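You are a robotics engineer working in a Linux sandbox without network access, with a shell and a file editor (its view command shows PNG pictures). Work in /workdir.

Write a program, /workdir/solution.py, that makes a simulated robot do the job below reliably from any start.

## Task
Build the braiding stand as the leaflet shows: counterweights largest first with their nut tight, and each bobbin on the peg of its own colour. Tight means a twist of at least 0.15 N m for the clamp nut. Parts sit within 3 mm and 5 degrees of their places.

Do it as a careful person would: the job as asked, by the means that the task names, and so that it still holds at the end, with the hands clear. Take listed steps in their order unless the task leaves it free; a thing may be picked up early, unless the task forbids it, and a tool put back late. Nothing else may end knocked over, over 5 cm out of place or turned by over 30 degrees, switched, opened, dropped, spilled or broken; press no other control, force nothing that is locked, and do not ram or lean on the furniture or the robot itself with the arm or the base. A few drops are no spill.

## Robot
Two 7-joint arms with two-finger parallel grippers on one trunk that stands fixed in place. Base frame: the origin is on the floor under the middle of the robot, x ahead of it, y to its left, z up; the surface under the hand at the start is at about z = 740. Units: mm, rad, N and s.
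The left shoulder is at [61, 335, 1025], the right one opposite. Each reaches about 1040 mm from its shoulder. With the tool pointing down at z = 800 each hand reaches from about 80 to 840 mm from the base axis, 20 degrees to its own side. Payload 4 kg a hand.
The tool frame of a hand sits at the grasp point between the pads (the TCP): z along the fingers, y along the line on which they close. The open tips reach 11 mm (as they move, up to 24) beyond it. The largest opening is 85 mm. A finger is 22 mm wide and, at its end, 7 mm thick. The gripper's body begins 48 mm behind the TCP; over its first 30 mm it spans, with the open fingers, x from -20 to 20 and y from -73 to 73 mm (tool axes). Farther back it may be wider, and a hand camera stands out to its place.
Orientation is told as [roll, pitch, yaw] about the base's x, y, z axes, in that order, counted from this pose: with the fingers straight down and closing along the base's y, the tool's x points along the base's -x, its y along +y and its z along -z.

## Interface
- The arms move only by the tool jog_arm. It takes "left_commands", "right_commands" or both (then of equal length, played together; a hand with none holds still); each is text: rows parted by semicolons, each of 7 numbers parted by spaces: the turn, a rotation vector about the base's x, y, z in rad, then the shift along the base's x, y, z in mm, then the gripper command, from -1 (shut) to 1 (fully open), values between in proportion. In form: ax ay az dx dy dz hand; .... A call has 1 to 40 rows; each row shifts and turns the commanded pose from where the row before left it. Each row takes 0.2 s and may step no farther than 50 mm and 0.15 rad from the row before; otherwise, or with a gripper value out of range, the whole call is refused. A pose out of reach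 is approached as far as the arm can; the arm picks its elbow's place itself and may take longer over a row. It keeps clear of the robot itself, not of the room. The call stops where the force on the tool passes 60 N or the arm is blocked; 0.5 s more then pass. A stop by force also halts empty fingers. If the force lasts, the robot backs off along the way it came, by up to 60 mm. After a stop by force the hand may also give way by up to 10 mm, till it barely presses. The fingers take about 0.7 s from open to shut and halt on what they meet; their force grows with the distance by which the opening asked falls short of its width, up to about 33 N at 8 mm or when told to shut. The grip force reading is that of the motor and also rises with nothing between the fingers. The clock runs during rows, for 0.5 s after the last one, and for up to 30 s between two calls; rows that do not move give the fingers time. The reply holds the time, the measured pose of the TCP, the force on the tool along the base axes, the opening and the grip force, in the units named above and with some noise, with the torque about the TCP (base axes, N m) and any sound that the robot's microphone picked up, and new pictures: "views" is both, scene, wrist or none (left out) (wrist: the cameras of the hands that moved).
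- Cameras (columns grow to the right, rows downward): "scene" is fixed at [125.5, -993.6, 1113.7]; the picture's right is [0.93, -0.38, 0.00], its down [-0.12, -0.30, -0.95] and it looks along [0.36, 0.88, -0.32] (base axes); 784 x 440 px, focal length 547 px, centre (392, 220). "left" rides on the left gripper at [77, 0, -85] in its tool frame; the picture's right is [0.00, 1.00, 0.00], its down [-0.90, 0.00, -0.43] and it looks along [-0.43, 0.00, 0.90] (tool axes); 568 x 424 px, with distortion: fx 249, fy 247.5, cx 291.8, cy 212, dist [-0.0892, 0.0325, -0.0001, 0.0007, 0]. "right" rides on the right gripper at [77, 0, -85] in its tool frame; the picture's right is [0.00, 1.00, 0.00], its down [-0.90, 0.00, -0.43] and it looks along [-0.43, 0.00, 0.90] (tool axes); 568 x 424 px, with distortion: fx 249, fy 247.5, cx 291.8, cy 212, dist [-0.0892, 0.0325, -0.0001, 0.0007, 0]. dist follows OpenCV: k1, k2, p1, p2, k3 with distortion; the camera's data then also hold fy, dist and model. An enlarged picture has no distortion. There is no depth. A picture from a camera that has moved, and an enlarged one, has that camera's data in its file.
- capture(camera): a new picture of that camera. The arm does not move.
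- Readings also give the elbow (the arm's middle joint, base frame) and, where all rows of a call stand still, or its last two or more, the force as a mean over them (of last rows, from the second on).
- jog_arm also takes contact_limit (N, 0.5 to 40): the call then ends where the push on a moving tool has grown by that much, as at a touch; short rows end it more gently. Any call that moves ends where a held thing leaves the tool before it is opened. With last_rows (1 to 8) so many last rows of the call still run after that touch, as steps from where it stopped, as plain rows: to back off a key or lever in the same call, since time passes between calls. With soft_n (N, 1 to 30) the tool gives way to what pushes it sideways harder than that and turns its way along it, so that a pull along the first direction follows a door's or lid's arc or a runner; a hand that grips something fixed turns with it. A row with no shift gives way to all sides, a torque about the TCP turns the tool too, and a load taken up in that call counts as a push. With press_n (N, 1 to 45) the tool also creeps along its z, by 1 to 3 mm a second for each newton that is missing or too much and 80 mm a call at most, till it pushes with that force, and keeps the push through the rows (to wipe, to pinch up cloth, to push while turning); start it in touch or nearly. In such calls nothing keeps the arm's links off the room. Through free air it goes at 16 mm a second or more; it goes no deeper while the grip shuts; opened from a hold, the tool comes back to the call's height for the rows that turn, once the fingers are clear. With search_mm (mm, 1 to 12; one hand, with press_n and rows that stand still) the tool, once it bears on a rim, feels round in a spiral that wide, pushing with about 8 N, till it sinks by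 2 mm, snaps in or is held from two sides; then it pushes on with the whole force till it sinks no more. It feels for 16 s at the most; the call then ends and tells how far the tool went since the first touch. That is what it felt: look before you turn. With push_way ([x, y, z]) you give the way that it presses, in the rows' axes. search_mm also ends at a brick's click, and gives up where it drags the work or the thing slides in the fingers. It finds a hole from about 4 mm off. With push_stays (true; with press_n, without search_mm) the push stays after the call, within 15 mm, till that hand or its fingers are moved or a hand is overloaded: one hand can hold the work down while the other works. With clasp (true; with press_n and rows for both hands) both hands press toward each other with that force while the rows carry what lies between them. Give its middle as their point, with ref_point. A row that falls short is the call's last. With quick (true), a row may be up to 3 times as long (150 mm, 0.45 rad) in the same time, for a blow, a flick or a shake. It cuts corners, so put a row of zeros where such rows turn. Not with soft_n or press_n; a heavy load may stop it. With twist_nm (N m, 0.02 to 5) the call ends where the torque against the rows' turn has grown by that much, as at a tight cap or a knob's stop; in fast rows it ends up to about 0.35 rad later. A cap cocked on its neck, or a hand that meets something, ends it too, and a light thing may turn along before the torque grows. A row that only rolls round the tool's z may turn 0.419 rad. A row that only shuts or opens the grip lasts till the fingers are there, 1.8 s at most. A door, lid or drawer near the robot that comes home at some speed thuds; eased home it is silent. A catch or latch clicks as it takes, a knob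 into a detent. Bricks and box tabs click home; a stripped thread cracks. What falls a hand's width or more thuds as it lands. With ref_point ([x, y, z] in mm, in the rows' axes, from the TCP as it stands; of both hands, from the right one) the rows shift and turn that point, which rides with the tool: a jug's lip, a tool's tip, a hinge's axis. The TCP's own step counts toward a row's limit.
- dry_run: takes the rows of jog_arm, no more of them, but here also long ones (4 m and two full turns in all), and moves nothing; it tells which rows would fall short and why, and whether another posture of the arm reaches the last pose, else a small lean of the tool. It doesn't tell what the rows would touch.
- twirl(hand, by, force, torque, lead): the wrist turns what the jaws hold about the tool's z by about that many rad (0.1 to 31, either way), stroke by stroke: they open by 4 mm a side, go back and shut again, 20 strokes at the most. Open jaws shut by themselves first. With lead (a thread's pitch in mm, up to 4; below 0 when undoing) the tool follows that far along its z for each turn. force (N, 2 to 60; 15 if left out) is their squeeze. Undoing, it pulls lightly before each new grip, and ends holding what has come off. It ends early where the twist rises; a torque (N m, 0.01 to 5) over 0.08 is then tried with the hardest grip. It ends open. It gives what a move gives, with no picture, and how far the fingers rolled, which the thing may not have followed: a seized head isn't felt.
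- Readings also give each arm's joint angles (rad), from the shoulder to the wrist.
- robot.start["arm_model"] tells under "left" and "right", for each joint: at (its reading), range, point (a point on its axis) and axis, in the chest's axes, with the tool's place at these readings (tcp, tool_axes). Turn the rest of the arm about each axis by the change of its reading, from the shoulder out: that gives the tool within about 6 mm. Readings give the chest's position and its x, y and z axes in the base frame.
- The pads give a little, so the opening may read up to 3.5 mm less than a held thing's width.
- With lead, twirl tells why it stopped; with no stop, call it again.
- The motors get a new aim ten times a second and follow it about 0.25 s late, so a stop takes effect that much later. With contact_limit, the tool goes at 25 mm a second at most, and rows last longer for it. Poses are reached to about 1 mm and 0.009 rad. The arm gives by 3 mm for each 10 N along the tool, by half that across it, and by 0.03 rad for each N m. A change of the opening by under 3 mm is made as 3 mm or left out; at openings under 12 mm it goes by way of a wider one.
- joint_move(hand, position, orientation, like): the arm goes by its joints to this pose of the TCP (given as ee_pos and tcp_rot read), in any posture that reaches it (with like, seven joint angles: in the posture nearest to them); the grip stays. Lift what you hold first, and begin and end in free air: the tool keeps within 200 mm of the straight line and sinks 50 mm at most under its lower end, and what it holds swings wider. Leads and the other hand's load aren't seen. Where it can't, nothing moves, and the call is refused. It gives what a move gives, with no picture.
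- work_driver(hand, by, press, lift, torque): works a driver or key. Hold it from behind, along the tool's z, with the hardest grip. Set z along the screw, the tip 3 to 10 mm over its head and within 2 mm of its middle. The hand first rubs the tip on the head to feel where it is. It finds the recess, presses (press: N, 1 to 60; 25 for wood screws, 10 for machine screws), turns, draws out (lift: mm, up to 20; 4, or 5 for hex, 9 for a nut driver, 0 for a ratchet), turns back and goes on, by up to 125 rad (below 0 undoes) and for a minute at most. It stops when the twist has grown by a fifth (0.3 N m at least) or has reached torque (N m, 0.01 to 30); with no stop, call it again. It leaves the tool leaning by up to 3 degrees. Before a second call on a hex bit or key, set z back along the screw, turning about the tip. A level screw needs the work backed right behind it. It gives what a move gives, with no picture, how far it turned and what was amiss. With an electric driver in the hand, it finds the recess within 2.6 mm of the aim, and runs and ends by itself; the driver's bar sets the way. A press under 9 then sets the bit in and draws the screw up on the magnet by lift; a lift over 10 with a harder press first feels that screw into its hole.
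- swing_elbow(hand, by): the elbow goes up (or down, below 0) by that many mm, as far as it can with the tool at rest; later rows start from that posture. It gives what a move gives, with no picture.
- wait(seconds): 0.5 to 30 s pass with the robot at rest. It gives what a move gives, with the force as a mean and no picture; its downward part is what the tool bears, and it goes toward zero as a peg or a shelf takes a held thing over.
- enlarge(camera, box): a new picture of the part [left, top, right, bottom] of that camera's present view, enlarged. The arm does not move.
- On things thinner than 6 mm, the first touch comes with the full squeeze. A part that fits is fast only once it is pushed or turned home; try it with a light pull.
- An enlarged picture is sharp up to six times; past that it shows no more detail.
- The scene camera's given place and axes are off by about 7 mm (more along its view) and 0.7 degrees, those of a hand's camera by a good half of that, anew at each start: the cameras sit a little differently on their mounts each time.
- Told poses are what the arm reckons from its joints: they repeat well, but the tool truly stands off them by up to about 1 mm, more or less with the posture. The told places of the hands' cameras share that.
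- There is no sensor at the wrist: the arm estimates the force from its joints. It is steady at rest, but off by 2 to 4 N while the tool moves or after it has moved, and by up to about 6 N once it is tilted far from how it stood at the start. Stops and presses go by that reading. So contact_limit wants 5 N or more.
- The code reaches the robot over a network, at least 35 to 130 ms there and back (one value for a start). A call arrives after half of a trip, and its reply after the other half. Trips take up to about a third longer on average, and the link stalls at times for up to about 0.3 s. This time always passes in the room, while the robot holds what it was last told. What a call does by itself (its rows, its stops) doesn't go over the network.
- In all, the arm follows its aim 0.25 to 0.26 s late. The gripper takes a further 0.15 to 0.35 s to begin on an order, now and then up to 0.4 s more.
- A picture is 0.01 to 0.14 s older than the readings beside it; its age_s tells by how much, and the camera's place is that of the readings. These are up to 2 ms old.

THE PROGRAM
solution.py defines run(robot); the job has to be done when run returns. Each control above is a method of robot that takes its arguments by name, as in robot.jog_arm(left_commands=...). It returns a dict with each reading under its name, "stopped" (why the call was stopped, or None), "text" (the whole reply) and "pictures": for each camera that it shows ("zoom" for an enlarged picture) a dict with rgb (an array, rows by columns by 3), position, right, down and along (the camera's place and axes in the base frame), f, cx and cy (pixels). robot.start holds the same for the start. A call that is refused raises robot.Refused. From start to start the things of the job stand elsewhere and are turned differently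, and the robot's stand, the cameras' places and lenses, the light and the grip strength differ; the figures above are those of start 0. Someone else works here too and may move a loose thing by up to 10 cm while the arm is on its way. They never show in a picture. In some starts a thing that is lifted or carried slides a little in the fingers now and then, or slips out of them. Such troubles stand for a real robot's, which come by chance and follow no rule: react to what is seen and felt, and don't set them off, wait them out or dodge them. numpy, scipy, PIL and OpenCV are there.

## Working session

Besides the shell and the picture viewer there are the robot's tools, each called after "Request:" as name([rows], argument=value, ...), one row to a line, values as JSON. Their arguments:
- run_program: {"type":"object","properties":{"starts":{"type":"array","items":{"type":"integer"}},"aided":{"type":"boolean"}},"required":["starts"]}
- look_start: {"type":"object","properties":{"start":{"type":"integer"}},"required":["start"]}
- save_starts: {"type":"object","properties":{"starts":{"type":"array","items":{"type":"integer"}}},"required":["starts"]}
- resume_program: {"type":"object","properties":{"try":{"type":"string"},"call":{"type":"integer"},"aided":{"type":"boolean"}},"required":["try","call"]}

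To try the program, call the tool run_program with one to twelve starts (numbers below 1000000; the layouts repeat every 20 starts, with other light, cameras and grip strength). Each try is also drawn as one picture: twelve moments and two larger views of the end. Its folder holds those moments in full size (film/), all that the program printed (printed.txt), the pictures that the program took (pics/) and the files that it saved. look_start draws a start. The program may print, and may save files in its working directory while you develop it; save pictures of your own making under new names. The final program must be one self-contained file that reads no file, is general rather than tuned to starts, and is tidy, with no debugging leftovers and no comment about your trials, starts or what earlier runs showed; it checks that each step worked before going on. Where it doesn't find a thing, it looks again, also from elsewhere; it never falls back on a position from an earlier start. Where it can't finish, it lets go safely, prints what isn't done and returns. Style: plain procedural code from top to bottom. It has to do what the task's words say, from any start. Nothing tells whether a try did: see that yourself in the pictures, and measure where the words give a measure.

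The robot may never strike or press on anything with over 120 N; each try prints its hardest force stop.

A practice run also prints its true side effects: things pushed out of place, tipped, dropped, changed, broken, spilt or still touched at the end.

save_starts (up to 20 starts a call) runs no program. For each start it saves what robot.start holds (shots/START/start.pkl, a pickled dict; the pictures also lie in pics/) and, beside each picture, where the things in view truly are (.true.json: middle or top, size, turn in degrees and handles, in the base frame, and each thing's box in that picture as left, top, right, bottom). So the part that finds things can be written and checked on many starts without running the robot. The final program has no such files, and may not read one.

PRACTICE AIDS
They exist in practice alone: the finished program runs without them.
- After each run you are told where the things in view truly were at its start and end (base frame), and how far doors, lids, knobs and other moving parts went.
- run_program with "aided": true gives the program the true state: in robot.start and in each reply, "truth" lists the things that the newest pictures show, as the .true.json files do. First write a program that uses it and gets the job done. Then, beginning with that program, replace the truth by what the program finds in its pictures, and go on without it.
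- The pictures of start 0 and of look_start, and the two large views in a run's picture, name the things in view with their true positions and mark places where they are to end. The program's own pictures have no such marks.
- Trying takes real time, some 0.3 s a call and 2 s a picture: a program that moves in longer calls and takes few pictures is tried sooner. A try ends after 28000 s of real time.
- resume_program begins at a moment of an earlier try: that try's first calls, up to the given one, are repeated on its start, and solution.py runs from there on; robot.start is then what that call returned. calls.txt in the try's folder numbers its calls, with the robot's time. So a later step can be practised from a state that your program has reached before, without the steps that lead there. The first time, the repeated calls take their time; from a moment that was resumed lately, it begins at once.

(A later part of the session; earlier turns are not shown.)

Request:
run_program(starts=[0,1,4,5])

```text
start 0: the program ran to its end; ended at 732 s after 273 calls; force stops 0; side effects: ms leg is still touched; ms bobbin orange is still touched; picture: runs/013_start0/film.png
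truly, at the start (base frame, mm): round stand base middle [440.0, -85.0, 776.0], turned -90.0 degrees; largest counterweight middle [507.0, -518.0, 744.0], turned 157.0 degrees; large counterweight middle [424.0, -431.0, 744.0], turned 141.0 degrees; small counterweight middle [269.0, -208.0, 744.0], turned 11.0 degrees; smallest counterweight middle [413.0, -353.0, 744.0], turned 20.0 degrees; stand leg middle [569.0, -261.0, 835.0], turned -89.0 degrees; stand leg middle [570.0, -315.0, 835.0], turned -89.0 degrees; stand leg middle [571.0, -369.0, 835.0], turned -89.0 degrees; stand leg middle [571.0, -423.0, 835.0], turned -89.0 degrees; leg rail middle [442.0, -269.0, 747.0], turned -112.0 degrees; leg rail middle [408.0, -543.0, 747.0], turned 66.0 degrees; weighted bobbin middle [539.0, 84.0, 759.0], turned -15.0 degrees; weighted bobbin middle [354.0, 286.0, 759.0], turned -175.0 degrees; weighted bobbin middle [306.0, 458.0, 759.0], turned -111.0 degrees; weighted bobbin middle [290.0, 191.0, 759.0], turned 125.0 degrees; weighted bobbin middle [458.0, 93.0, 759.0], turned 58.0 degrees
truly, at the end (base frame, mm): round stand base middle [440.0, -85.0, 776.0], turned -90.0 degrees; largest counterweight middle [440.0, -84.0, 768.0], turned 157.0 degrees; large counterweight middle [440.0, -85.0, 777.0], turned 142.0 degrees; small counterweight middle [439.0, -85.0, 786.0], turned 6.0 degrees; smallest counterweight middle [439.0, -84.0, 795.0], turned 20.0 degrees; stand leg middle [472.0, -127.0, 840.0], turned -89.0 degrees; stand leg middle [407.0, -43.0, 840.0], turned -89.0 degrees; stand leg middle [407.0, -128.0, 840.0], turned -85.0 degrees; stand leg middle [473.0, -43.0, 840.0], turned -89.0 degrees; leg rail middle [440.0, -43.0, 856.0], turned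 -90.0 degrees; leg rail middle [440.0, -128.0, 856.0], turned 90.0 degrees; weighted bobbin middle [477.0, -176.0, 783.0], turned -65.0 degrees; weighted bobbin middle [530.0, -122.0, 783.0], turned -155.0 degrees; weighted bobbin middle [531.0, -47.0, 783.0], turned -120.0 degrees; weighted bobbin middle [477.0, 6.0, 783.0], turned 175.0 degrees; weighted bobbin middle [459.0, 340.0, 759.0], turned 44.0 degrees
EXC Trouble('the right arm stopped 10 mm short: None')
left: ['orange bobbin', 'blue bobbin', 'pink bobbin'] calls 273 cpu 71

start 1: the program ran to its end; ended at 193 s after 80 calls; force stops 0; side effects: none; picture: runs/013_start1/film.png
truly, at the start (base frame, mm): round stand base middle [480.0, -31.0, 776.0], turned -88.0 degrees; largest counterweight middle [376.0, -220.0, 744.0], turned 46.0 degrees; large counterweight middle [440.0, -496.0, 744.0], turned 10.0 degrees; small counterweight middle [409.0, -308.0, 744.0], turned 79.0 degrees; smallest counterweight middle [307.0, -293.0, 744.0], turned 32.0 degrees; stand leg middle [573.0, -215.0, 835.0], turned -89.0 degrees; stand leg middle [574.0, -269.0, 835.0], turned -89.0 degrees; stand leg middle [574.0, -323.0, 835.0], turned -89.0 degrees; stand leg middle [575.0, -377.0, 835.0], turned -89.0 degrees; leg rail middle [567.0, -511.0, 747.0], turned 45.0 degrees; leg rail middle [351.0, -385.0, 747.0], turned 122.0 degrees; weighted bobbin middle [321.0, 147.0, 759.0], turned -56.0 degrees; weighted bobbin middle [301.0, 428.0, 759.0], turned 175.0 degrees; weighted bobbin middle [300.0, 213.0, 759.0], turned -37.0 degrees; weighted bobbin middle [400.0, 482.0, 759.0], turned -108.0 degrees; weighted bobbin middle [399.0, 394.0, 759.0], turned 159.0 degrees
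truly, at the end (base frame, mm): round stand base middle [480.0, -31.0, 776.0], turned -88.0 degrees; largest counterweight middle [480.0, -31.0, 768.0], turned 48.0 degrees; large counterweight middle [479.0, -31.0, 777.0], turned 8.0 degrees; small counterweight middle [480.0, -31.0, 786.0], turned 82.0 degrees; smallest counterweight middle [367.0, -233.0, 754.0], turned 4.0 degrees; stand leg middle [573.0, -215.0, 835.0], turned -89.0 degrees; stand leg middle [574.0, -269.0, 835.0], turned -89.0 degrees; stand leg middle [574.0, -323.0, 835.0], turned -89.0 degrees; stand leg middle [575.0, -377.0, 835.0], turned -89.0 degrees; leg rail middle [567.0, -511.0, 747.0], turned 45.0 degrees; leg rail middle [351.0, -385.0, 747.0], turned 122.0 degrees; weighted bobbin middle [321.0, 147.0, 759.0], turned -56.0 degrees; weighted bobbin middle [301.0, 428.0, 759.0], turned 175.0 degrees; weighted bobbin middle [300.0, 213.0, 759.0], turned -37.0 degrees; weighted bobbin middle [400.0, 482.0, 759.0], turned -108.0 degrees; weighted bobbin middle [399.0, 394.0, 759.0], turned 159.0 degrees
EXC Trouble('the smallest weight has left the fingers')
left: ['smallest weight', 'nut', 'leg 1'] calls 80 cpu 29

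start 4: the program ran to its end; ended at 495 s after 136 calls; force stops 0; side effects: ms leg is still touched; picture: runs/013_start4/film.png
truly, at the start (base frame, mm): round stand base middle [498.0, -55.0, 776.0], turned 176.0 degrees; largest counterweight middle [399.0, -350.0, 744.0], turned 170.0 degrees; large counterweight middle [419.0, -505.0, 744.0], turned 75.0 degrees; small counterweight middle [403.0, -260.0, 744.0], turned 85.0 degrees; smallest counterweight middle [356.0, -443.0, 744.0], turned 88.0 degrees; stand leg middle [695.0, -131.0, 835.0], turned -88.0 degrees; stand leg middle [697.0, -185.0, 835.0], turned -88.0 degrees; stand leg middle [698.0, -239.0, 835.0], turned -88.0 degrees; stand leg middle [700.0, -293.0, 835.0], turned -88.0 degrees; leg rail middle [522.0, -479.0, 747.0], turned -63.0 degrees; leg rail middle [589.0, -296.0, 747.0], turned -170.0 degrees; weighted bobbin middle [439.0, 168.0, 759.0], turned 142.0 degrees; weighted bobbin middle [466.0, 294.0, 759.0], turned 7.0 degrees; weighted bobbin middle [480.0, 477.0, 759.0], turned 96.0 degrees; weighted bobbin middle [604.0, 423.0, 759.0], turned -64.0 degrees; weighted bobbin middle [508.0, 129.0, 759.0], turned 19.0 degrees
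truly, at the end (base frame, mm): round stand base middle [498.0, -55.0, 776.0], turned 176.0 degrees; largest counterweight middle [497.0, -54.0, 768.0], turned 166.0 degrees; large counterweight middle [498.0, -55.0, 777.0], turned 71.0 degrees; small counterweight middle [498.0, -55.0, 786.0], turned 81.0 degrees; smallest counterweight middle [498.0, -55.0, 795.0], turned 81.0 degrees; stand leg middle [695.0, -131.0, 835.0], turned -88.0 degrees; stand leg middle [697.0, -185.0, 835.0], turned -88.0 degrees; stand leg middle [537.0, -91.0, 840.0], turned -92.0 degrees; stand leg middle [451.0, -79.0, 854.0], turned -83.0 degrees; leg rail middle [522.0, -479.0, 747.0], turned -63.0 degrees; leg rail middle [589.0, -296.0, 747.0], turned -170.0 degrees; weighted bobbin middle [439.0, 168.0, 759.0], turned 142.0 degrees; weighted bobbin middle [466.0, 294.0, 759.0], turned 7.0 degrees; weighted bobbin middle [480.0, 477.0, 759.0], turned 96.0 degrees; weighted bobbin middle [604.0, 423.0, 759.0], turned -64.0 degrees; weighted bobbin middle [508.0, 129.0, 759.0], turned 19.0 degrees
EXC Trouble('the leg 2 stops 13.8 mm above its seat')
left: ['leg 2', 'leg 3', 'leg 4'] calls 136 cpu 36

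start 5: the program ran to its end; ended at 721 s after 260 calls; force stops 0; side effects: ms leg is still touched; ms bobbin orange is still touched; picture: runs/013_start5/film.png
truly, at the start (base frame, mm): round stand base middle [483.0, -4.0, 776.0], turned -167.0 degrees; largest counterweight middle [319.0, -274.0, 744.0], turned -121.0 degrees; large counterweight middle [470.0, -287.0, 744.0], turned -58.0 degrees; small counterweight middle [356.0, -421.0, 744.0], turned -175.0 degrees; smallest counterweight middle [385.0, -520.0, 744.0], turned 24.0 degrees; stand leg middle [562.0, -207.0, 835.0], turned -94.0 degrees; stand leg middle [558.0, -260.0, 835.0], turned -94.0 degrees; stand leg middle [554.0, -314.0, 835.0], turned -94.0 degrees; stand leg middle [550.0, -368.0, 835.0], turned -94.0 degrees; leg rail middle [489.0, -474.0, 747.0], turned -137.0 degrees; leg rail middle [348.0, -194.0, 747.0], turned -99.0 degrees; weighted bobbin middle [346.0, 339.0, 759.0], turned -72.0 degrees; weighted bobbin middle [391.0, 504.0, 759.0], turned 146.0 degrees; weighted bobbin middle [403.0, 410.0, 759.0], turned 47.0 degrees; weighted bobbin middle [308.0, 457.0, 759.0], turned -131.0 degrees; weighted bobbin middle [257.0, 184.0, 759.0], turned -178.0 degrees
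truly, at the end (base frame, mm): round stand base middle [483.0, -4.0, 776.0], turned -167.0 degrees; largest counterweight middle [483.0, -4.0, 768.0], turned -118.0 degrees; large counterweight middle [483.0, -4.0, 777.0], turned -54.0 degrees; small counterweight middle [483.0, -4.0, 786.0], turned -173.0 degrees; smallest counterweight middle [483.0, -3.0, 795.0], turned 26.0 degrees; stand leg middle [531.0, -27.0, 840.0], turned -91.0 degrees; stand leg middle [449.0, -45.0, 840.0], turned -91.0 degrees; stand leg middle [517.0, 37.0, 840.0], turned -91.0 degrees; stand leg middle [434.0, 18.0, 840.0], turned -91.0 degrees; leg rail middle [524.0, 6.0, 856.0], turned -168.0 degrees; leg rail middle [441.0, -14.0, 856.0], turned -166.0 degrees; weighted bobbin middle [403.0, -60.0, 783.0], turned 160.0 degrees; weighted bobbin middle [466.0, -101.0, 783.0], turned 89.0 degrees; weighted bobbin middle [539.0, -84.0, 783.0], turned -30.0 degrees; weighted bobbin middle [580.0, -21.0, 783.0], turned -138.0 degrees; weighted bobbin middle [257.0, 184.0, 759.0], turned -178.0 degrees
EXC Trouble('the left arm stopped 10 mm short: None')
left: ['orange bobbin', 'blue bobbin', 'pink bobbin'] calls 260 cpu 76
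```

```bash
cd /workdir; ls; ls dev; wc -l dev/p*.py dev/hooks.py
```

```text
dev
pics
runs
shots
solution.py
start0
tile.py
build.py
collect.py
dv.py
ed.py
hooks.py
lib.py
lib0.py
ol.py
p1_const.py
p2_vision.py
p3_world.py
p4_motion.py
p5_skills.py
tcal.py
tdet.py
tplan.py
  166 dev/p1_const.py
  474 dev/p2_vision.py
  252 dev/p3_world.py
  201 dev/p4_motion.py
  226 dev/p5_skills.py
   80 dev/hooks.py
 1399 total
```

```bash
cd /workdir; cat dev/p1_const.py dev/p2_vision.py
```

```text
"""Builds the braiding stand: weights, nut, legs, rails, bobbins and top, in the leaflet's order."""
import itertools

import cv2
import numpy as np
from scipy.optimize import least_squares, linear_sum_assignment
from scipy.spatial.transform import Rotation

# ---------------------------------------------------------------- measures (mm and degrees)
UP = np.array([0.0, 0.0, 1.0])
SIDE = {"left": 1, "right": -1}
OTHER = {"left": "right", "right": "left"}
TOOL_DOWN = np.diag([-1.0, 1.0, -1.0])
CAMERA_AT = np.array([77.0, 0.0, -84.5])
CAMERA_AXES = np.array([[0, 1, 0], [-0.9026, 0, -0.4305], [-0.4305, 0, 0.9026]]).T
WRIST_BACK = 309.5
UPPER_ARM, FOREARM = 420.8, 314.4
SHOULDER = {"left": np.array([61.0, 335.0, 1025.0]), "right": np.array([60.0, -335.0, 1025.0])}
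HOME = {"left": np.array([490.0, 500.0, 1085.0, 200.0, 0.0]), "right": np.array([490.0, -500.0, 1085.0, 160.0, 0.0])}
SURVEY_SPOTS = [(440, 330, 0), (600, 330, 15), (420, 60, 5), (520, 520, 20), (600, 100, 20), (440, 500, -10)]
LOOK_HEIGHT, HOVER = 65.0, 14.0
TABLE = 740.0

BASE_RADIUS, BASE_HEIGHT = 125.0, 24.0
PEG_CIRCLE, PEG_HEIGHT, PATCH_RADIUS = 98.0, 26.0, 22.5
ROD_HEIGHT, SOCKET = 47.5, 10.0
LEG_PLACES = [(33.0, 42.0), (33.0, -42.0), (-33.0, 42.0), (-33.0, -42.0)]
TENON, LEG_SHOULDER, RACK_PITCH, RACK_HEIGHT = 14.0, 100.0, 54.0, 19.0
WEIGHTS = ["largest weight", "large weight", "small weight", "smallest weight"]
RADIUS = {"largest weight": 26.0, "large weight": 22.0, "small weight": 18.0, "smallest weight": 14.0,
          "nut": 13.0, "leg": 10.0, "rail": 13.0, "bobbin": 18.0, "top": 75.0}
HEIGHT = {**dict.fromkeys(WEIGHTS, 9.0), "nut": 16.5, "leg": 180.0, "rail": 14.0, "bobbin": 38.0, "top": 18.0}

# Colours as log(red / green), log(blue / green) against the table top; the patches in their order round the base.
PATCHES = {"yellow": (0.11, -0.91), "purple": (0.32, 0.66), "green": (-0.55, -0.48), "pink": (0.39, 0.28),
           "blue": (-0.33, 0.60), "orange": (0.47, -0.48), "red": (0.89, 0.17), "teal": (-0.82, 0.08)}
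THREADS = {"yellow": (0.16, -1.27), "purple": (0.43, 0.78), "green": (-0.70, -0.68), "pink": (0.49, 0.30),
           "blue": (-0.55, 0.70), "orange": (0.60, -0.95), "red": (1.22, 0.21), "teal": (-1.17, 0.04)}
FLANGE = (0.12, -0.15)
MATERIALS = ("table", "wood", "brass", "walnut", "slate", "black")
GRID = 2.0
BOBBIN_ORDER = ["purple", "yellow", "teal", "red", "orange", "blue", "pink", "green"]

LEAFLET_LEAN, LEAFLET_HALF_WIDTH, LEAFLET_LENGTH = 62.0, 210.0, 297.0
LEAFLET_DRAWINGS = [(100, 28, 20), (-101, 38, 27), (151, 110, 13), (50, 110, 13), (-50, 110, 13), (-151, 110, 13),
                    (151, 211, 22), (50, 200, 13), (-50, 192, 12), (-151, 197, 12)]
LEAFLET_BLANKS = [(185, 35, 15), (152, 35, 10), (48, 35, 10), (0, 30, 15), (-48, 30, 10), (-152, 38, 10),
                  (-188, 38, 15), (100, 112, 10), (0, 112, 10), (-100, 112, 10), (195, 112, 7), (-195, 112, 7),
                  (100, 72, 0), (-101, 80, 0), (92, 225, 6), (-108, 228, 8), (-130, 278, 10)]

# What is known at present: the arms, the things on the table and the parts that are built in.
ARM = {}
WORLD = {}


class Trouble(Exception):
    """A step did not work; the text says what was seen or felt."""


# ---------------------------------------------------------------- geometry
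def turn_z(degrees):
    c, s = np.cos(np.radians(degrees)), np.sin(np.radians(degrees))
    return np.array([[c, -s, 0], [s, c, 0], [0, 0, 1]])


def turn_y(degrees):
    c, s = np.cos(np.radians(degrees)), np.sin(np.radians(degrees))
    return np.array([[c, 0, s], [0, 1, 0], [-s, 0, c]])


def tool_axes(yaw, tilt):
    """The tool pointing down, tilted about its closing line, then turned about the vertical."""
    return turn_z(yaw) @ turn_y(tilt) @ TOOL_DOWN


def wrap(degrees, period=360.0):
    return (degrees + period / 2) % period - period / 2


def bearing(vector):
    return np.degrees(np.arctan2(vector[1], vector[0]))


def heading(degrees):
    return turn_z(degrees)[:, 0]


def apart(a, b):
    return float(np.hypot(a[0] - b[0], a[1] - b[1]))


def ramp(values, zero, one):
    return np.clip((values - zero) / (one - zero), 0, 1)


def circle(centre, radius, count, first=0.0, last=360.0):
    """Points and tangents of a level circle or arc, counter-clockwise from above."""
    a = np.radians(first + (last - first) * (np.arange(count) + 0.5) / count)
    points = np.asarray(centre, float) + radius * np.c_[np.cos(a), np.sin(a), 0 * a]
    return points, np.c_[-np.sin(a), np.cos(a), 0 * a]


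def segment(start, end, count):
    share = (np.arange(count)[:, None] + 0.5) / count
    way = np.asarray(end, float) - start
    return start + share * way, np.tile(way / np.linalg.norm(way), (count, 1))


def joined(outlines):
    return np.vstack([o[0] for o in outlines]), np.vstack([o[1] for o in outlines])


def on_base(x, y, z=0.0):
    """A place given in the base's own axes, from the middle of its upper face."""
    return WORLD["base"][:3] + turn_z(WORLD["base"][3]) @ np.array([x, y, z])


def peg_place(colour):
    return PEG_CIRCLE * heading(22.5 + 45 * list(PATCHES).index(colour))[:2]


def tip_reach(gap):
    """How far the finger tips reach beyond the TCP at this opening."""
    return np.sqrt(57.5 ** 2 - (gap / 2 - 5.5) ** 2) - 33.0


def hand_blocks(gap):
    """The hand as blocks in the tool frame, each a pair of level rectangles (x0, x1, y0, y1, z)."""
    h, t = gap / 2, tip_reach(gap)
    finger = [((-11, 11, h, h + 7.5, t), (-11, 11, h, h + 7.5, t - 38)),
              ((-8, 8, h + 7, h + 12, t - 6), (-10, 10, h + 7, h + 16, t - 40)),
              ((-14, 14, h + 2, h + 31, t - 44), (-14, 14, 30, 68, -88)),
              ((-20, 20, h + 1, h + 15, t - 44), (-20, 20, 7, 20, -80))]
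    mirrored = [tuple((x0, x1, -y1, -y0, z) for x0, x1, y0, y1, z in block) for block in finger]
    return finger + mirrored + [((-22, 22, -32, 32, -66), (-36, 36, -36, 36, -94))]


def block_points(block, spacing):
    near, far = np.array(block, float)
    points = []
    for share in np.linspace(0, 1, 2 + int(abs(far[4] - near[4]) / spacing)):
        x0, x1, y0, y1, z = near + share * (far - near)
        xs = np.linspace(x0, x1, 2 + int((x1 - x0) / spacing))
        ys = np.linspace(y0, y1, 2 + int((y1 - y0) / spacing))
        points += [(x, y, z) for x in xs for y in ys if x in (xs[0], xs[-1]) or y in (ys[0], ys[-1])]
    return np.array(points)




def hand_points(gap, spacing):
    """Points on the outside of the fingers, the gripper's body, its camera and the wrist."""
    camera = ((36, 102, -14, 14, -82), (36, 102, -14, 14, -122))
    housing = ((30, 72, -46, 46, -147), (30, 72, -46, 46, -185))
    rings = [circle(z * UP, 38 if z > -142 else 46, int(270 / spacing))[0] for z in np.arange(-92, -250, -1.5 * spacing)]
    return np.vstack([block_points(block, spacing) for block in hand_blocks(gap) + [camera, housing]] + rings)


def part_points(kind):
    """Points on the outside of a part, from its foot."""
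    levels = np.linspace(0, HEIGHT[kind], 2 + int(HEIGHT[kind] / 20))
    if kind == "rail":
        return np.array([(x, y, z) for x in np.linspace(-47, 47, 6) for y in (-13, 13) for z in levels])
    return np.vstack([circle(z * UP, RADIUS[kind], 8 + int(RADIUS[kind] / 3))[0] for z in levels])


# ---------------------------------------------------------------- pictures
def measured_tool(reply, hand):
    turned = Rotation.from_euler("xyz", reply[hand + "_tcp_rot"]).as_matrix()
    return np.array(reply[hand + "_ee_pos"], float), turned @ TOOL_DOWN


def mounted(view, mount):
    """The view with its camera at this offset (mm and mrad) from the nominal mount."""
    position, axes = view["tool"]
    turned = Rotation.from_rotvec(np.asarray(mount[3:]) / 1000).as_matrix()
    return {**view, "origin": position + axes @ (CAMERA_AT + mount[:3]), "axes": axes @ turned @ CAMERA_AXES}


def project(view, points):
    local = (np.asarray(points, float) - view["origin"]) @ view["axes"]
    depth = np.maximum(local[..., 2], 1.0)
    x, y = np.clip(local[..., 0] / depth, -3, 3), np.clip(local[..., 1] / depth, -3, 3)
    k1, k2, p1, p2, k3 = view["dist"]
    r2 = x * x + y * y
    scale = 1 + r2 * (k1 + r2 * (k2 + r2 * k3))
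    u = x * scale + 2 * p1 * x * y + p2 * (r2 + 2 * x * x)
    v = y * scale + p1 * (r2 + 2 * y * y) + 2 * p2 * x * y
    return np.stack([view["cx"] - 0.5 + view["f"] * u, view["cy"] - 0.5 + view["fy"] * v], -1)


def sample(image, pixels, how=cv2.INTER_LINEAR):
    pixels = np.asarray(pixels, np.float32)
    grid = pixels.reshape(-1, pixels.shape[-2], 2)
    return cv2.remap(image, grid[..., 0], grid[..., 1], how).reshape(pixels.shape[:-1] + image.shape[2:])


def hide(view, points, margin=2):
    """Marks the part of the picture that the hull of these points covers."""
    hull = cv2.convexHull(np.round(project(view, points)).clip(-5000, 5000).astype(np.int32))
    cv2.fillConvexPoly(view["free"], hull, 0.0)
    cv2.polylines(view["free"], [hull], True, 0.0, 2 * margin + 1)


def make_view(reply, hand, picture):
    """A hand camera's picture with its geometry and the part of it that the fingers leave free."""
    view = {"hand": hand, "reply": reply, "tool": measured_tool(reply, hand), "f": picture["f"], "cx": picture["cx"],
            "fy": picture.get("fy", picture["f"]), "cy": picture["cy"], "dist": picture.get("dist", [0.0] * 5),
            "image": cv2.GaussianBlur(np.asarray(picture["rgb"], np.float32), (0, 0), 0.7)}
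    view = mounted(view, ARM[hand]["mount"])
    view["free"] = np.zeros(view["image"].shape[:2], np.float32)
    view["free"][3:-3, 3:-3] = 1
    position, axes = view["tool"]
    for block in hand_blocks(reply[hand + "_finger_gap"]):
        hide(view, position + block_points(block, 25) @ axes.T, 3 if ARM[hand]["calibrated"] else 14)
    return view


def tint(view):
    """Per pixel: log red over green, log blue over green and log green, all against the table top."""
    if "tint" not in view:
        logs = np.log(view["image"] + 8)
        tints = np.dstack([logs[..., 0] - logs[..., 1], logs[..., 2] - logs[..., 1], logs[..., 1]])
        seen = tints[::3, ::3][view["free"][::3, ::3] > 0]
        pale = seen[(abs(seen[:, 0] - 0.04) < 0.13) & (seen[:, 1] > -0.24) & (seen[:, 1] < 0) & (seen[:, 2] > 4.6)]
        arm = ARM[view["hand"]]
        if len(pale) > 0.12 * len(seen) or "white" not in arm:
            pale = pale if len(pale) > 50 else seen
            arm["white"] = np.median(pale[pale[:, 2] >= np.percentile(pale[:, 2], 45)], 0)
        view["tint"] = (tints - arm["white"]).astype(np.float32)
    return view["tint"]


def material(view, name):
    """How much each pixel looks like this material, from 0 to 1."""
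    if name not in view:
        r, b, v = np.moveaxis(tint(view), 2, 0)
        if name == "table":
            share = ramp(abs(r), 0.10, 0.06) * ramp(b, -0.14, -0.08) * ramp(b, 0.07, 0.04) * ramp(v, -0.75, -0.55)
        elif name == "wood":
            share = (ramp(r, 0.03, 0.09) * ramp(r, 0.34, 0.27) * ramp(b, -0.05, -0.11) * ramp(b, -0.55, -0.42)
                     * ramp(v, -0.95, -0.7))
        elif name == "brass":
            glare = ramp(b, -0.05, -0.14) * ramp(r, 0.07, 0.03) * ramp(v, -0.1, 0.0)
            share = np.maximum(ramp(b + 0.3 * r, -0.24, -0.36) * ramp(r, 0.38, 0.3) * ramp(r, -0.2, -0.1), glare)
        elif name == "walnut":
            share = (ramp(r, 0.07, 0.14) * ramp(r, 0.5, 0.4) * ramp(b, -0.32, -0.22) * ramp(b, 0.12, 0.04)
                     * ramp(v, -0.4, -0.55))
        elif name == "slate":
            share = ramp(r, 0.05, 0.0) * ramp(r, -0.25, -0.15) * ramp(b - r, 0.04, 0.09) * ramp(v, -0.2, -0.35)
        elif name == "black":
            share = ramp(v, -0.6, -0.85) * ramp(abs(r), 0.16, 0.1) * ramp(abs(b - 0.06), 0.26, 0.18)
        else:
            share = ramp(np.hypot(r - PATCHES[name][0], b - PATCHES[name][1]), 0.33, 0.2)
        view[name] = (share * view["free"]).astype(np.float32)
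    return view[name]


def share_at(view, name, points):
    """The share of the material among those of the points that are in sight, and how many of them are."""
    pixels = project(view, points)
    seen = sample(view["free"], pixels).sum(-1)
    return sample(material(view, name), pixels).sum(-1) / np.maximum(seen, 1), seen / pixels.shape[-2]


def edges_near(view, outline, span):
    """Looks across an outline for the nearest strong edge: its pixels, the normals, and which are usable."""
    points, tangents = outline[:2]
    pixels = project(view, points)
    along = project(view, points + 0.05 * tangents) - pixels
    along /= np.maximum(np.linalg.norm(along, axis=1), 1e-9)[:, None]
    normals = np.c_[-along[:, 1], along[:, 0]]
    steps = np.arange(-span - 1, span + 1.01, 0.5)
    lines = pixels[:, None] + steps[None, :, None] * normals[:, None]
    colours = sample(view["image"], lines, cv2.INTER_CUBIC)
    change = colours[:, 2:] - colours[:, :-2]
    slope = np.linalg.norm(change, axis=2)
    if len(outline) > 2:
        sense = outline[2]
        slope = np.where(sense.any(1)[:, None], np.einsum("nkc,nc->nk", change, sense), slope)
    before, here, after = slope[:, :-2], slope[:, 1:-1], slope[:, 2:]
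    merit = here * ((here >= before) & (here >= after)) * (1 - 0.5 * (steps[2:-2] / span) ** 2)
    rows, best = np.arange(len(points)), merit.argmax(1)
    a, b, c = before[rows, best], here[rows, best], after[rows, best]
    found = pixels + (steps[best + 2] + 0.25 * (a - c) / np.minimum(a - 2 * b + c, -1e-3))[:, None] * normals
    in_sight = sample(view["free"], pixels) > 0.99
    return found, normals, in_sight & (merit[rows, best] > 4) & (sample(view["free"], found) > 0.99), in_sight


def fit_outline(views, outline, guess, spread, spans, placed=None):
    """Fits the numbers of outline(numbers, view) to the edges in the views, held loosely to the guess.

    Returns the numbers, the share of the outline in sight that lies on an edge, and the share in sight."""
    guess, spread = np.array(guess, float), np.array(spread, float)
    placed = placed or (lambda numbers, view: view)
    numbers = guess.copy()

    def misses(trial):
        return np.concatenate([((project(placed(trial, view), outline(trial, view)[0]) - found) * normals).sum(1)[ok]
                               for view, (found, normals, ok, _) in zip(views, seen)])

    def costs(trial):
        scaled = misses(trial) / max(0.4, span / 5)
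        return np.r_[np.sign(scaled) * np.sqrt(np.log1p(scaled ** 2)), 3 * (trial - guess) / spread]

    for span in spans:
        seen = [edges_near(placed(numbers, view), outline(numbers, view), span) for view in views]
        numbers = least_squares(costs, numbers, x_scale=np.minimum(spread, 1), max_nfev=25).x
    in_sight = np.concatenate([s[3] for s in seen])
    on_edge = (abs(misses(numbers)) < max(0.9, spans[-1] / 3)).sum()
    return numbers, on_edge / max(in_sight.sum(), 1), in_sight.mean()


# ---------------------------------------------------------------- finding things
def with_grid(view):
< truncated lines 316-370 >
...base_outline(pose, colours=tuple(PATCHES), holes=tuple(LEG_PLACES)):
    parts = [circle([*peg_place(colour), 0.3], PATCH_RADIUS, 36) for colour in colours]
    points, tangents = joined(parts + [circle([*place, 0.0], 6.0, 16) for place in holes])
    axes = turn_z(pose[3])
    return pose[:3] + points @ axes.T, tangents @ axes.T


def find_base(views):
    """The base's pose from its ring of coloured patches, or None."""
    deck, spots = WORLD["table"] + BASE_HEIGHT, []
    for view in map(with_grid, views):
        for colour in PATCHES:
            score = plan_share(view, colour, BASE_HEIGHT, ring(0, 21), 0.8)
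            spots += [(colour, place[:2]) for place, _ in peaks(view, score, 0.3, 40, 3)]
    best, best_count = None, 2
    for colour, place in spots:
        for yaw in np.arange(0, 360, 3.0):
            axes = turn_z(yaw)[:2, :2]
            middle = place - axes @ peg_place(colour)
            misses = [(c, apart(middle + axes @ peg_place(c), p)) for c, p in spots]
            count = sum(max([1 - miss / 30 for c, miss in misses if c == name and miss < 20], default=0)
                        for name in PATCHES)
            if count > best_count:
                best, best_count = np.array([*middle, deck, wrap(yaw)]), count
    return best


def leaflet_points(pose, places):
    """Places on the leaflet (across, up the sheet) for poses (x, y, yaw) of the middle of its lower edge."""
    pose, places, lean = np.asarray(pose, float)[..., None, :], np.asarray(places, float), np.radians(LEAFLET_LEAN)
    back, across, yaw = places[:, 1] * np.cos(lean), places[:, 0], np.radians(pose[..., 2])
    x = pose[..., 0] + back * np.cos(yaw) - across * np.sin(yaw)
    y = pose[..., 1] + back * np.sin(yaw) + across * np.cos(yaw)
    return np.stack([x, y, np.broadcast_to(WORLD["table"] + 3 + places[:, 1] * np.sin(lean), x.shape)], -1)


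def find_leaflet(views):
    """The leaflet's pose from the pattern of its drawings and blanks, or None."""
    def spots(discs):
        return [(u + r * du, v + r * dv) for u, v, r in discs for du, dv in ((1, 0), (-1, 0), (0, 1), (0, -1))]

    def scores(poses):
        sums = np.zeros((2, 2, len(poses)))
        for view in views:
            r, b, v = np.moveaxis(tint(view), 2, 0)
            paper = ramp(v, -0.6, -0.4) * ramp(abs(r), 0.1, 0.05) * ramp(b, -0.05, 0.0) * view["free"]
            ink = ramp(r, 0.04, 0.1) * ramp(v, -0.1, -0.3) * view["free"]
            for row, (image, discs) in enumerate(((ink, LEAFLET_DRAWINGS), (paper, LEAFLET_BLANKS))):
                pixels = project(view, leaflet_points(poses, spots(discs)))
                sums[row] += [sample(image.astype(np.float32), pixels).sum(1), sample(view["free"], pixels).sum(1)]
        return np.prod(sums[:, 0] / (sums[:, 1] + 12), axis=0)

    pose, score = best_pose(scores, [WORLD["base"][0] + 230, WORLD["base"][1], 0],
                            [([130, 240, 36], [10, 15, 6]), ([12, 15, 6], [3, 3, 1.5])])
    return pose if score > 0.25 else None


def thread_votes(view, foot):
    """How much of each thread colour shows on the side of a bobbin that stands here."""
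    toward = bearing(view["origin"] - foot)
    side = np.vstack([circle(foot + z * UP, 16.5, 9, toward - 50, toward + 50)[0] for z in range(7, 30, 3)])
    rays = view["origin"] - side
    at_flange = side + rays * ((foot[2] + 33 - side[:, 2]) / rays[:, 2])[:, None]
    side = side[np.linalg.norm(at_flange[:, :2] - foot[:2], axis=1) > 18.5]
    if len(side) == 0:
        return dict.fromkeys(THREADS, 0.0)
    pixels, pure = project(view, side), np.array(list(THREADS.values())) - FLANGE
    tints = sample(tint(view), pixels)[:, :2] - FLANGE
    strength = np.clip(tints @ pure.T / (pure ** 2).sum(1), 0, 1.1)
    misses = np.linalg.norm(tints[:, None] - strength[..., None] * pure, axis=2)
    votes = (misses == misses.min(1, keepdims=True)) * ramp(misses, 0.25, 0.1) * ramp(strength, 0.25, 0.9)
    return dict(zip(THREADS, (votes * sample(view["free"], pixels)[:, None]).sum(0)))


def find_round_parts(view):
    found = []
    for kind in WEIGHTS:
        r, h = RADIUS[kind], HEIGHT[kind] - 2
        score = plan_share(view, "brass", h, ring(r - 7, r - 1)) * plan_share(view, "brass", h, ring(5, r))
        score *= (1 - plan_share(view, "brass", h, ring(r + 2, r + 6))) ** 2
        score *= ramp(plan_share(view, "table", h, ring(r + 5, r + 13)), 0.15, 0.6)
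        found += [{"kind": kind, "at": at, "score": s} for at, s in peaks(view, score, 0.4, 40, 4)]
    h = HEIGHT["nut"] - 3
    score = plan_share(view, "black", h, ring(0, 11)) * (1 - plan_share(view, "black", h, ring(18, 26))) ** 2
    score *= ramp(plan_share(view, "table", h, ring(19, 28)), 0.3, 0.75)
    found += [{"kind": "nut", "at": at, "score": s} for at, s in peaks(view, score, 0.5, 40, 2)]
    h = HEIGHT["top"]
    score = plan_share(view, "wood", h, ring(26, 72)) * (1 - plan_share(view, "wood", h, ring(82, 95)))
    score *= (1 - 0.7 * plan_share(view, "wood", h, ring(0, 16))) * (1 - plan_share(view, "walnut", h, ring(26, 72)))
    found += [{"kind": "top", "at": at, "score": s} for at, s in peaks(view, score, 0.55, 100, 1)]
    h = HEIGHT["bobbin"]
    light = sample(tint(view)[..., 2].copy(), plan_pixels(view, h))
    hole, face = [cv2.filter2D(light, -1, (k / k.sum()).astype(np.float32)) for k in (ring(0, 2.9), ring(7, 15))]
    score = plan_share(view, "wood", h, ring(7, 15), 0.9) * ramp(face - hole, 0.1, 0.7)
    score *= (1 - plan_share(view, "wood", h, ring(22, 30))) * ramp(plan_share(view, "table", h, ring(22, 34)), 0, 0.3)
    return found + [{"kind": "bobbin", "at": at, "score": s} for at, s in peaks(view, score, 0.4, 30)]


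def patch(x_from, x_to, y_from, y_to, z, spacing):
    """Points that fill a level rectangle."""
    return np.array([(x, y, z) for x in np.linspace(x_from, x_to, 2 + int((x_to - x_from) / spacing))
                     for y in np.linspace(y_from, y_to, 2 + int((y_to - y_from) / spacing))])


def placed_at(poses, points):
    """Points given in a thing's own axes, for each of its poses (x, y, yaw) on the table."""
    poses = np.asarray(poses, float)[..., None, :]
    c, s = np.cos(np.radians(poses[..., 2])), np.sin(np.radians(poses[..., 2]))
    x, y = poses[..., 0] + c * points[:, 0] - s * points[:, 1], poses[..., 1] + s * points[:, 0] + c * points[:, 1]
    return np.stack([x, y, np.broadcast_to(WORLD["table"] + points[:, 2], x.shape)], -1)


def best_pose(merit, guess, stages):
    """The pose with the highest merit on ever finer lattices round the guess, and that merit."""
    for reach, step in stages:
        axes = [centre + np.arange(-r, r + 0.01, s) for centre, r, s in zip(guess, reach, step)]
        poses = np.stack(np.meshgrid(*axes), -1).reshape(-1, len(guess))
        merits = merit(poses)
        guess = poses[merits.argmax()]
    return guess, float(merits.max())


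def rail_merit(view, poses):
    def share(name, *rectangles):
        points = np.vstack([patch(*rectangle, 11, 9) for rectangle in rectangles])
        value, seen = share_at(view, name, placed_at(poses, points))
        return value * ramp(seen, 0.3, 0.7)

    sides = [share("table", (-40, 40, y, y + 5)) for y in (-26, 21)]
    ends = [share("table", (x, x + 5, -10, 10)) for x in (-59, 54)]
    body = share("walnut", (-20, 20, -10, 10), (-45, 45, -11, -10), (-45, 45, 10, 11))
    return body * np.sqrt(sides[0] * sides[1]) * (0.5 + 0.25 * (ends[0] + ends[1]))


def slot_points(slot):
    return np.array([(RACK_PITCH * (slot - 1.5), 0, z) for z in range(30, 185, 15)])


def rack_merit(view, poses):
    def share(name, points):
        value, seen = share_at(view, name, placed_at(poses, points))
        return value * ramp(seen, 0.2, 0.6)

    rims = np.vstack([patch(-102, 102, y, y + 6, RACK_HEIGHT, 14) for y in (-22, 16)])
    sides = [share("table", patch(-100, 100, y, y + 4, 8, 20)) for y in (-44, 40)]
    legs = np.sort([share("wood", slot_points(slot)) for slot in range(4)], axis=0)
    count = max(1, sum(job["kind"] == "leg" for job in WORLD["jobs"]))
    return np.sqrt(share("slate", rims) * np.sqrt(sides[0] * sides[1])) * legs[-count:].mean(0)


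def find_bars(view):
    found = []
    for kind, name, height, radius, merit, reach in (("rail", "walnut", 11, 11, rail_merit, 24),
                                                     ("rack", "slate", RACK_HEIGHT, 22, rack_merit, 84)):
        score = plan_share(view, name, height, ring(0, radius))
        score *= ramp(plan_share(view, "table", height, ring(2 * radius, 3 * radius)), 0.2, 0.55)
        for at, _ in peaks(view, score, 0.4, 2 * reach + 20, 6):
            starts = [[*(at + along * heading(yaw) + across * heading(yaw + 90))[:2], yaw] for yaw in range(0, 180, 6)
                      for along in np.linspace(-reach, reach, 15) for across in (-radius / 3, 0, radius / 3)]
            pose, s = best_pose(lambda poses: merit(view, poses), starts[merit(view, starts).argmax()],
                                [([8, 8, 6], [2, 2, 2])])
            if s > 0.45:
                found.append({"kind": kind, "at": np.array([*pose[:2], WORLD["table"]]), "yaw": pose[2], "score": s})
    return found


def find_parts(view):
    """The loose parts that a wide picture shows on the table, best first."""
    view, found = with_grid(view), []
    for part in sorted(find_round_parts(view) + find_bars(view), key=lambda part: -part["score"]):
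        if apart(part["at"], WORLD["base"]) > BASE_RADIUS + 5 and all(apart(part["at"], o["at"]) > 22 for o in found):
            found.append({"yaw": 0.0, **part})
    for rack in [part for part in found if part["kind"] == "rack"][:1]:
        for slot in range(4):
            points = placed_at([*rack["at"][:2], rack["yaw"]], slot_points(slot))
            wood, seen = share_at(view, "wood", points)
            if wood > 0.55 and seen > 0.5:
                foot = np.array([*points[0, :2], WORLD["table"] + RACK_HEIGHT - TENON])
                found.append({"kind": "leg", "at": foot, "yaw": 0.0, "score": rack["score"]})
    return found


# ---------------------------------------------------------------- measuring things closely
def barrel(eye, radius, low, high, count):
    """The two sides of an upright cylinder as the eye sees them, and the near part of its lower rim."""
    toward, half = bearing(eye), np.degrees(np.arccos(min(radius / np.hypot(*eye[:2]), 0.98)))
    feet = [radius * heading(toward + side * half) for side in (-1, 1)]
    sides = [segment(foot + low * UP, foot + high * UP, count) for foot in feet]
    return sides + [circle(low * UP, radius, int(radius), toward - half, toward + half)]


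def part_outline(kind, eye):
    """The edges of a part that an eye above it sees, all in the part's own axes."""
    r, h, away = RADIUS[kind], HEIGHT[kind], bearing(eye) + 180
    if kind == "leg":
        return joined([circle((h - 2) * UP, 7, 12, away - 90, away + 90), circle(h * UP, 5, 10, away + 90, away + 270),
                       circle(LEG_SHOULDER * UP, r, 14, away + 70, away + 290)]
                      + barrel(eye, 6.8, LEG_SHOULDER, h - 2, 16)[:2] + barrel(eye, 9.7, TENON, LEG_SHOULDER, 16))
    if kind == "rail":
        corners = np.array([(47, r, h), (-47, r, h), (-47, -r, h), (47, -r, h)])
        sides = [segment(corners[k - 1], corners[k], 24 if k % 2 else 8) for k in range(4)]
        return joined(sides + [circle([x, 0, h], 7.75, 20) for x in (-33, 33)])
    if kind == "top":
        dots = [circle([*place, h], 4, 14) for place in LEG_PLACES]
        return joined([circle(h * UP, r, 60), circle(h * UP, 21, 30)] + dots)
    if kind == "bobbin":
        return joined([circle((h - 1.3) * UP, r, 40), circle(h * UP, 4.4, 20)] + barrel(eye, r, 1, 4, 1))
    if kind == "nut":
        a = np.radians(np.arange(0, 360, 5.0))
        rim = (11.9 + 0.6 * np.cos(12 * a))[:, None] * np.c_[np.cos(a), np.sin(a), 0 * a] + h * UP
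        return joined([(rim, np.roll(rim, -1, 0) - np.roll(rim, 1, 0)), circle(h * UP, 3.1, 16)])
    return joined([circle(h * UP, r - 0.45, 48), circle(h * UP, 3.3, 16)] + barrel(eye, r - 0.2, 0.3, h, 1))


def edge_strength(view, points, tangents):
    """For each of many outlines, how strong the picture's edges along it are."""
    if "slopes" not in view:
        soft = cv2.GaussianBlur(view["image"], (0, 0), 0.8)
        view["slopes"] = [cv2.Sobel(soft, -1, *order, scale=1 / 8) for order in ((1, 0), (0, 1))]
    pixels = project(view, points)
    along = project(view, points + 0.05 * tangents) - pixels
    along /= np.maximum(np.linalg.norm(along, axis=-1, keepdims=True), 1e-9)
    slope = sample(view["slopes"][1], pixels) * along[..., :1] - sample(view["slopes"][0], pixels) * along[..., 1:]
    free = sample(view["free"], pixels)
    return (np.tanh(np.linalg.norm(slope, axis=-1) / 12) * free).sum(-1) / (free.sum(-1) + 0.2 * free.shape[-1])


def fit_part(view, kind, foot, axes, stages, spread, pivot=0.0):
    """Where a part stands in a picture, near a guess: its foot, its axes and the share of its outline on edges.

    It is sought by a shift (mm) and a turn (degrees) about its point at the pivot's height; both count along the
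    level axes of the hand: ahead, along the closing line, and up."""
    frame = turn_z(bearing(view["tool"][1][:, 1]) - 90)

    def pose(numbers):
        turned = Rotation.from_rotvec(np.radians(numbers[..., 3:]) @ frame.T).as_matrix() @ axes
        return foot + pivot * (axes[:, 2] - turned[..., 2]) + numbers[..., :3] @ frame.T, turned

    def outline(numbers, view):
        place, turned = pose(numbers)
        points, tangents = part_outline(kind, (view["origin"] - place) @ turned)
        return place + points @ turned.T, tangents @ turned.T

    def merit(trials):
        places, turns = pose(trials)
        points, tangents = [local @ turns.transpose(0, 2, 1) for local in part_outline(kind, (view["origin"] - foot) @ axes)]
        return edge_strength(view, places[:, None] + points, tangents) * (1 - 0.006 * np.linalg.norm(trials[:, :3], axis=1))

    start = best_pose(merit, np.zeros(6), stages)[0]
    numbers, on_edge, in_sight = fit_outline([view], outline, start, spread, (3, 2, 2))
    return *pose(numbers), on_edge * ramp(in_sight, 0.1, 0.3)


def hide_part(view, kind, foot, axes):
    hide(view, foot + part_points(kind) @ axes.T)


def refit_base(view, held=None):
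    """Takes the base's pose anew from a picture, if enough of its patches and holes show; tells whether it did."""
    view = {**view, "free": view["free"].copy()}
    for part in WORLD["built"]:
        hide_part(view, part["kind"], on_base(*part["seat"]), turn_z(WORLD["base"][3]))
    if held is not None:
        hide_part(view, *held)
    pose, on_edge, in_sight = fit_outline([view], lambda pose, _: base_outline(pose), WORLD["base"], [4, 4, 0.3, 2],
                                          (6, 4, 2.5))
    if on_edge > 0.6 and in_sight > 0.08:
        WORLD["base"] = pose
    return on_edge > 0.6 or in_sight <= 0.08
```

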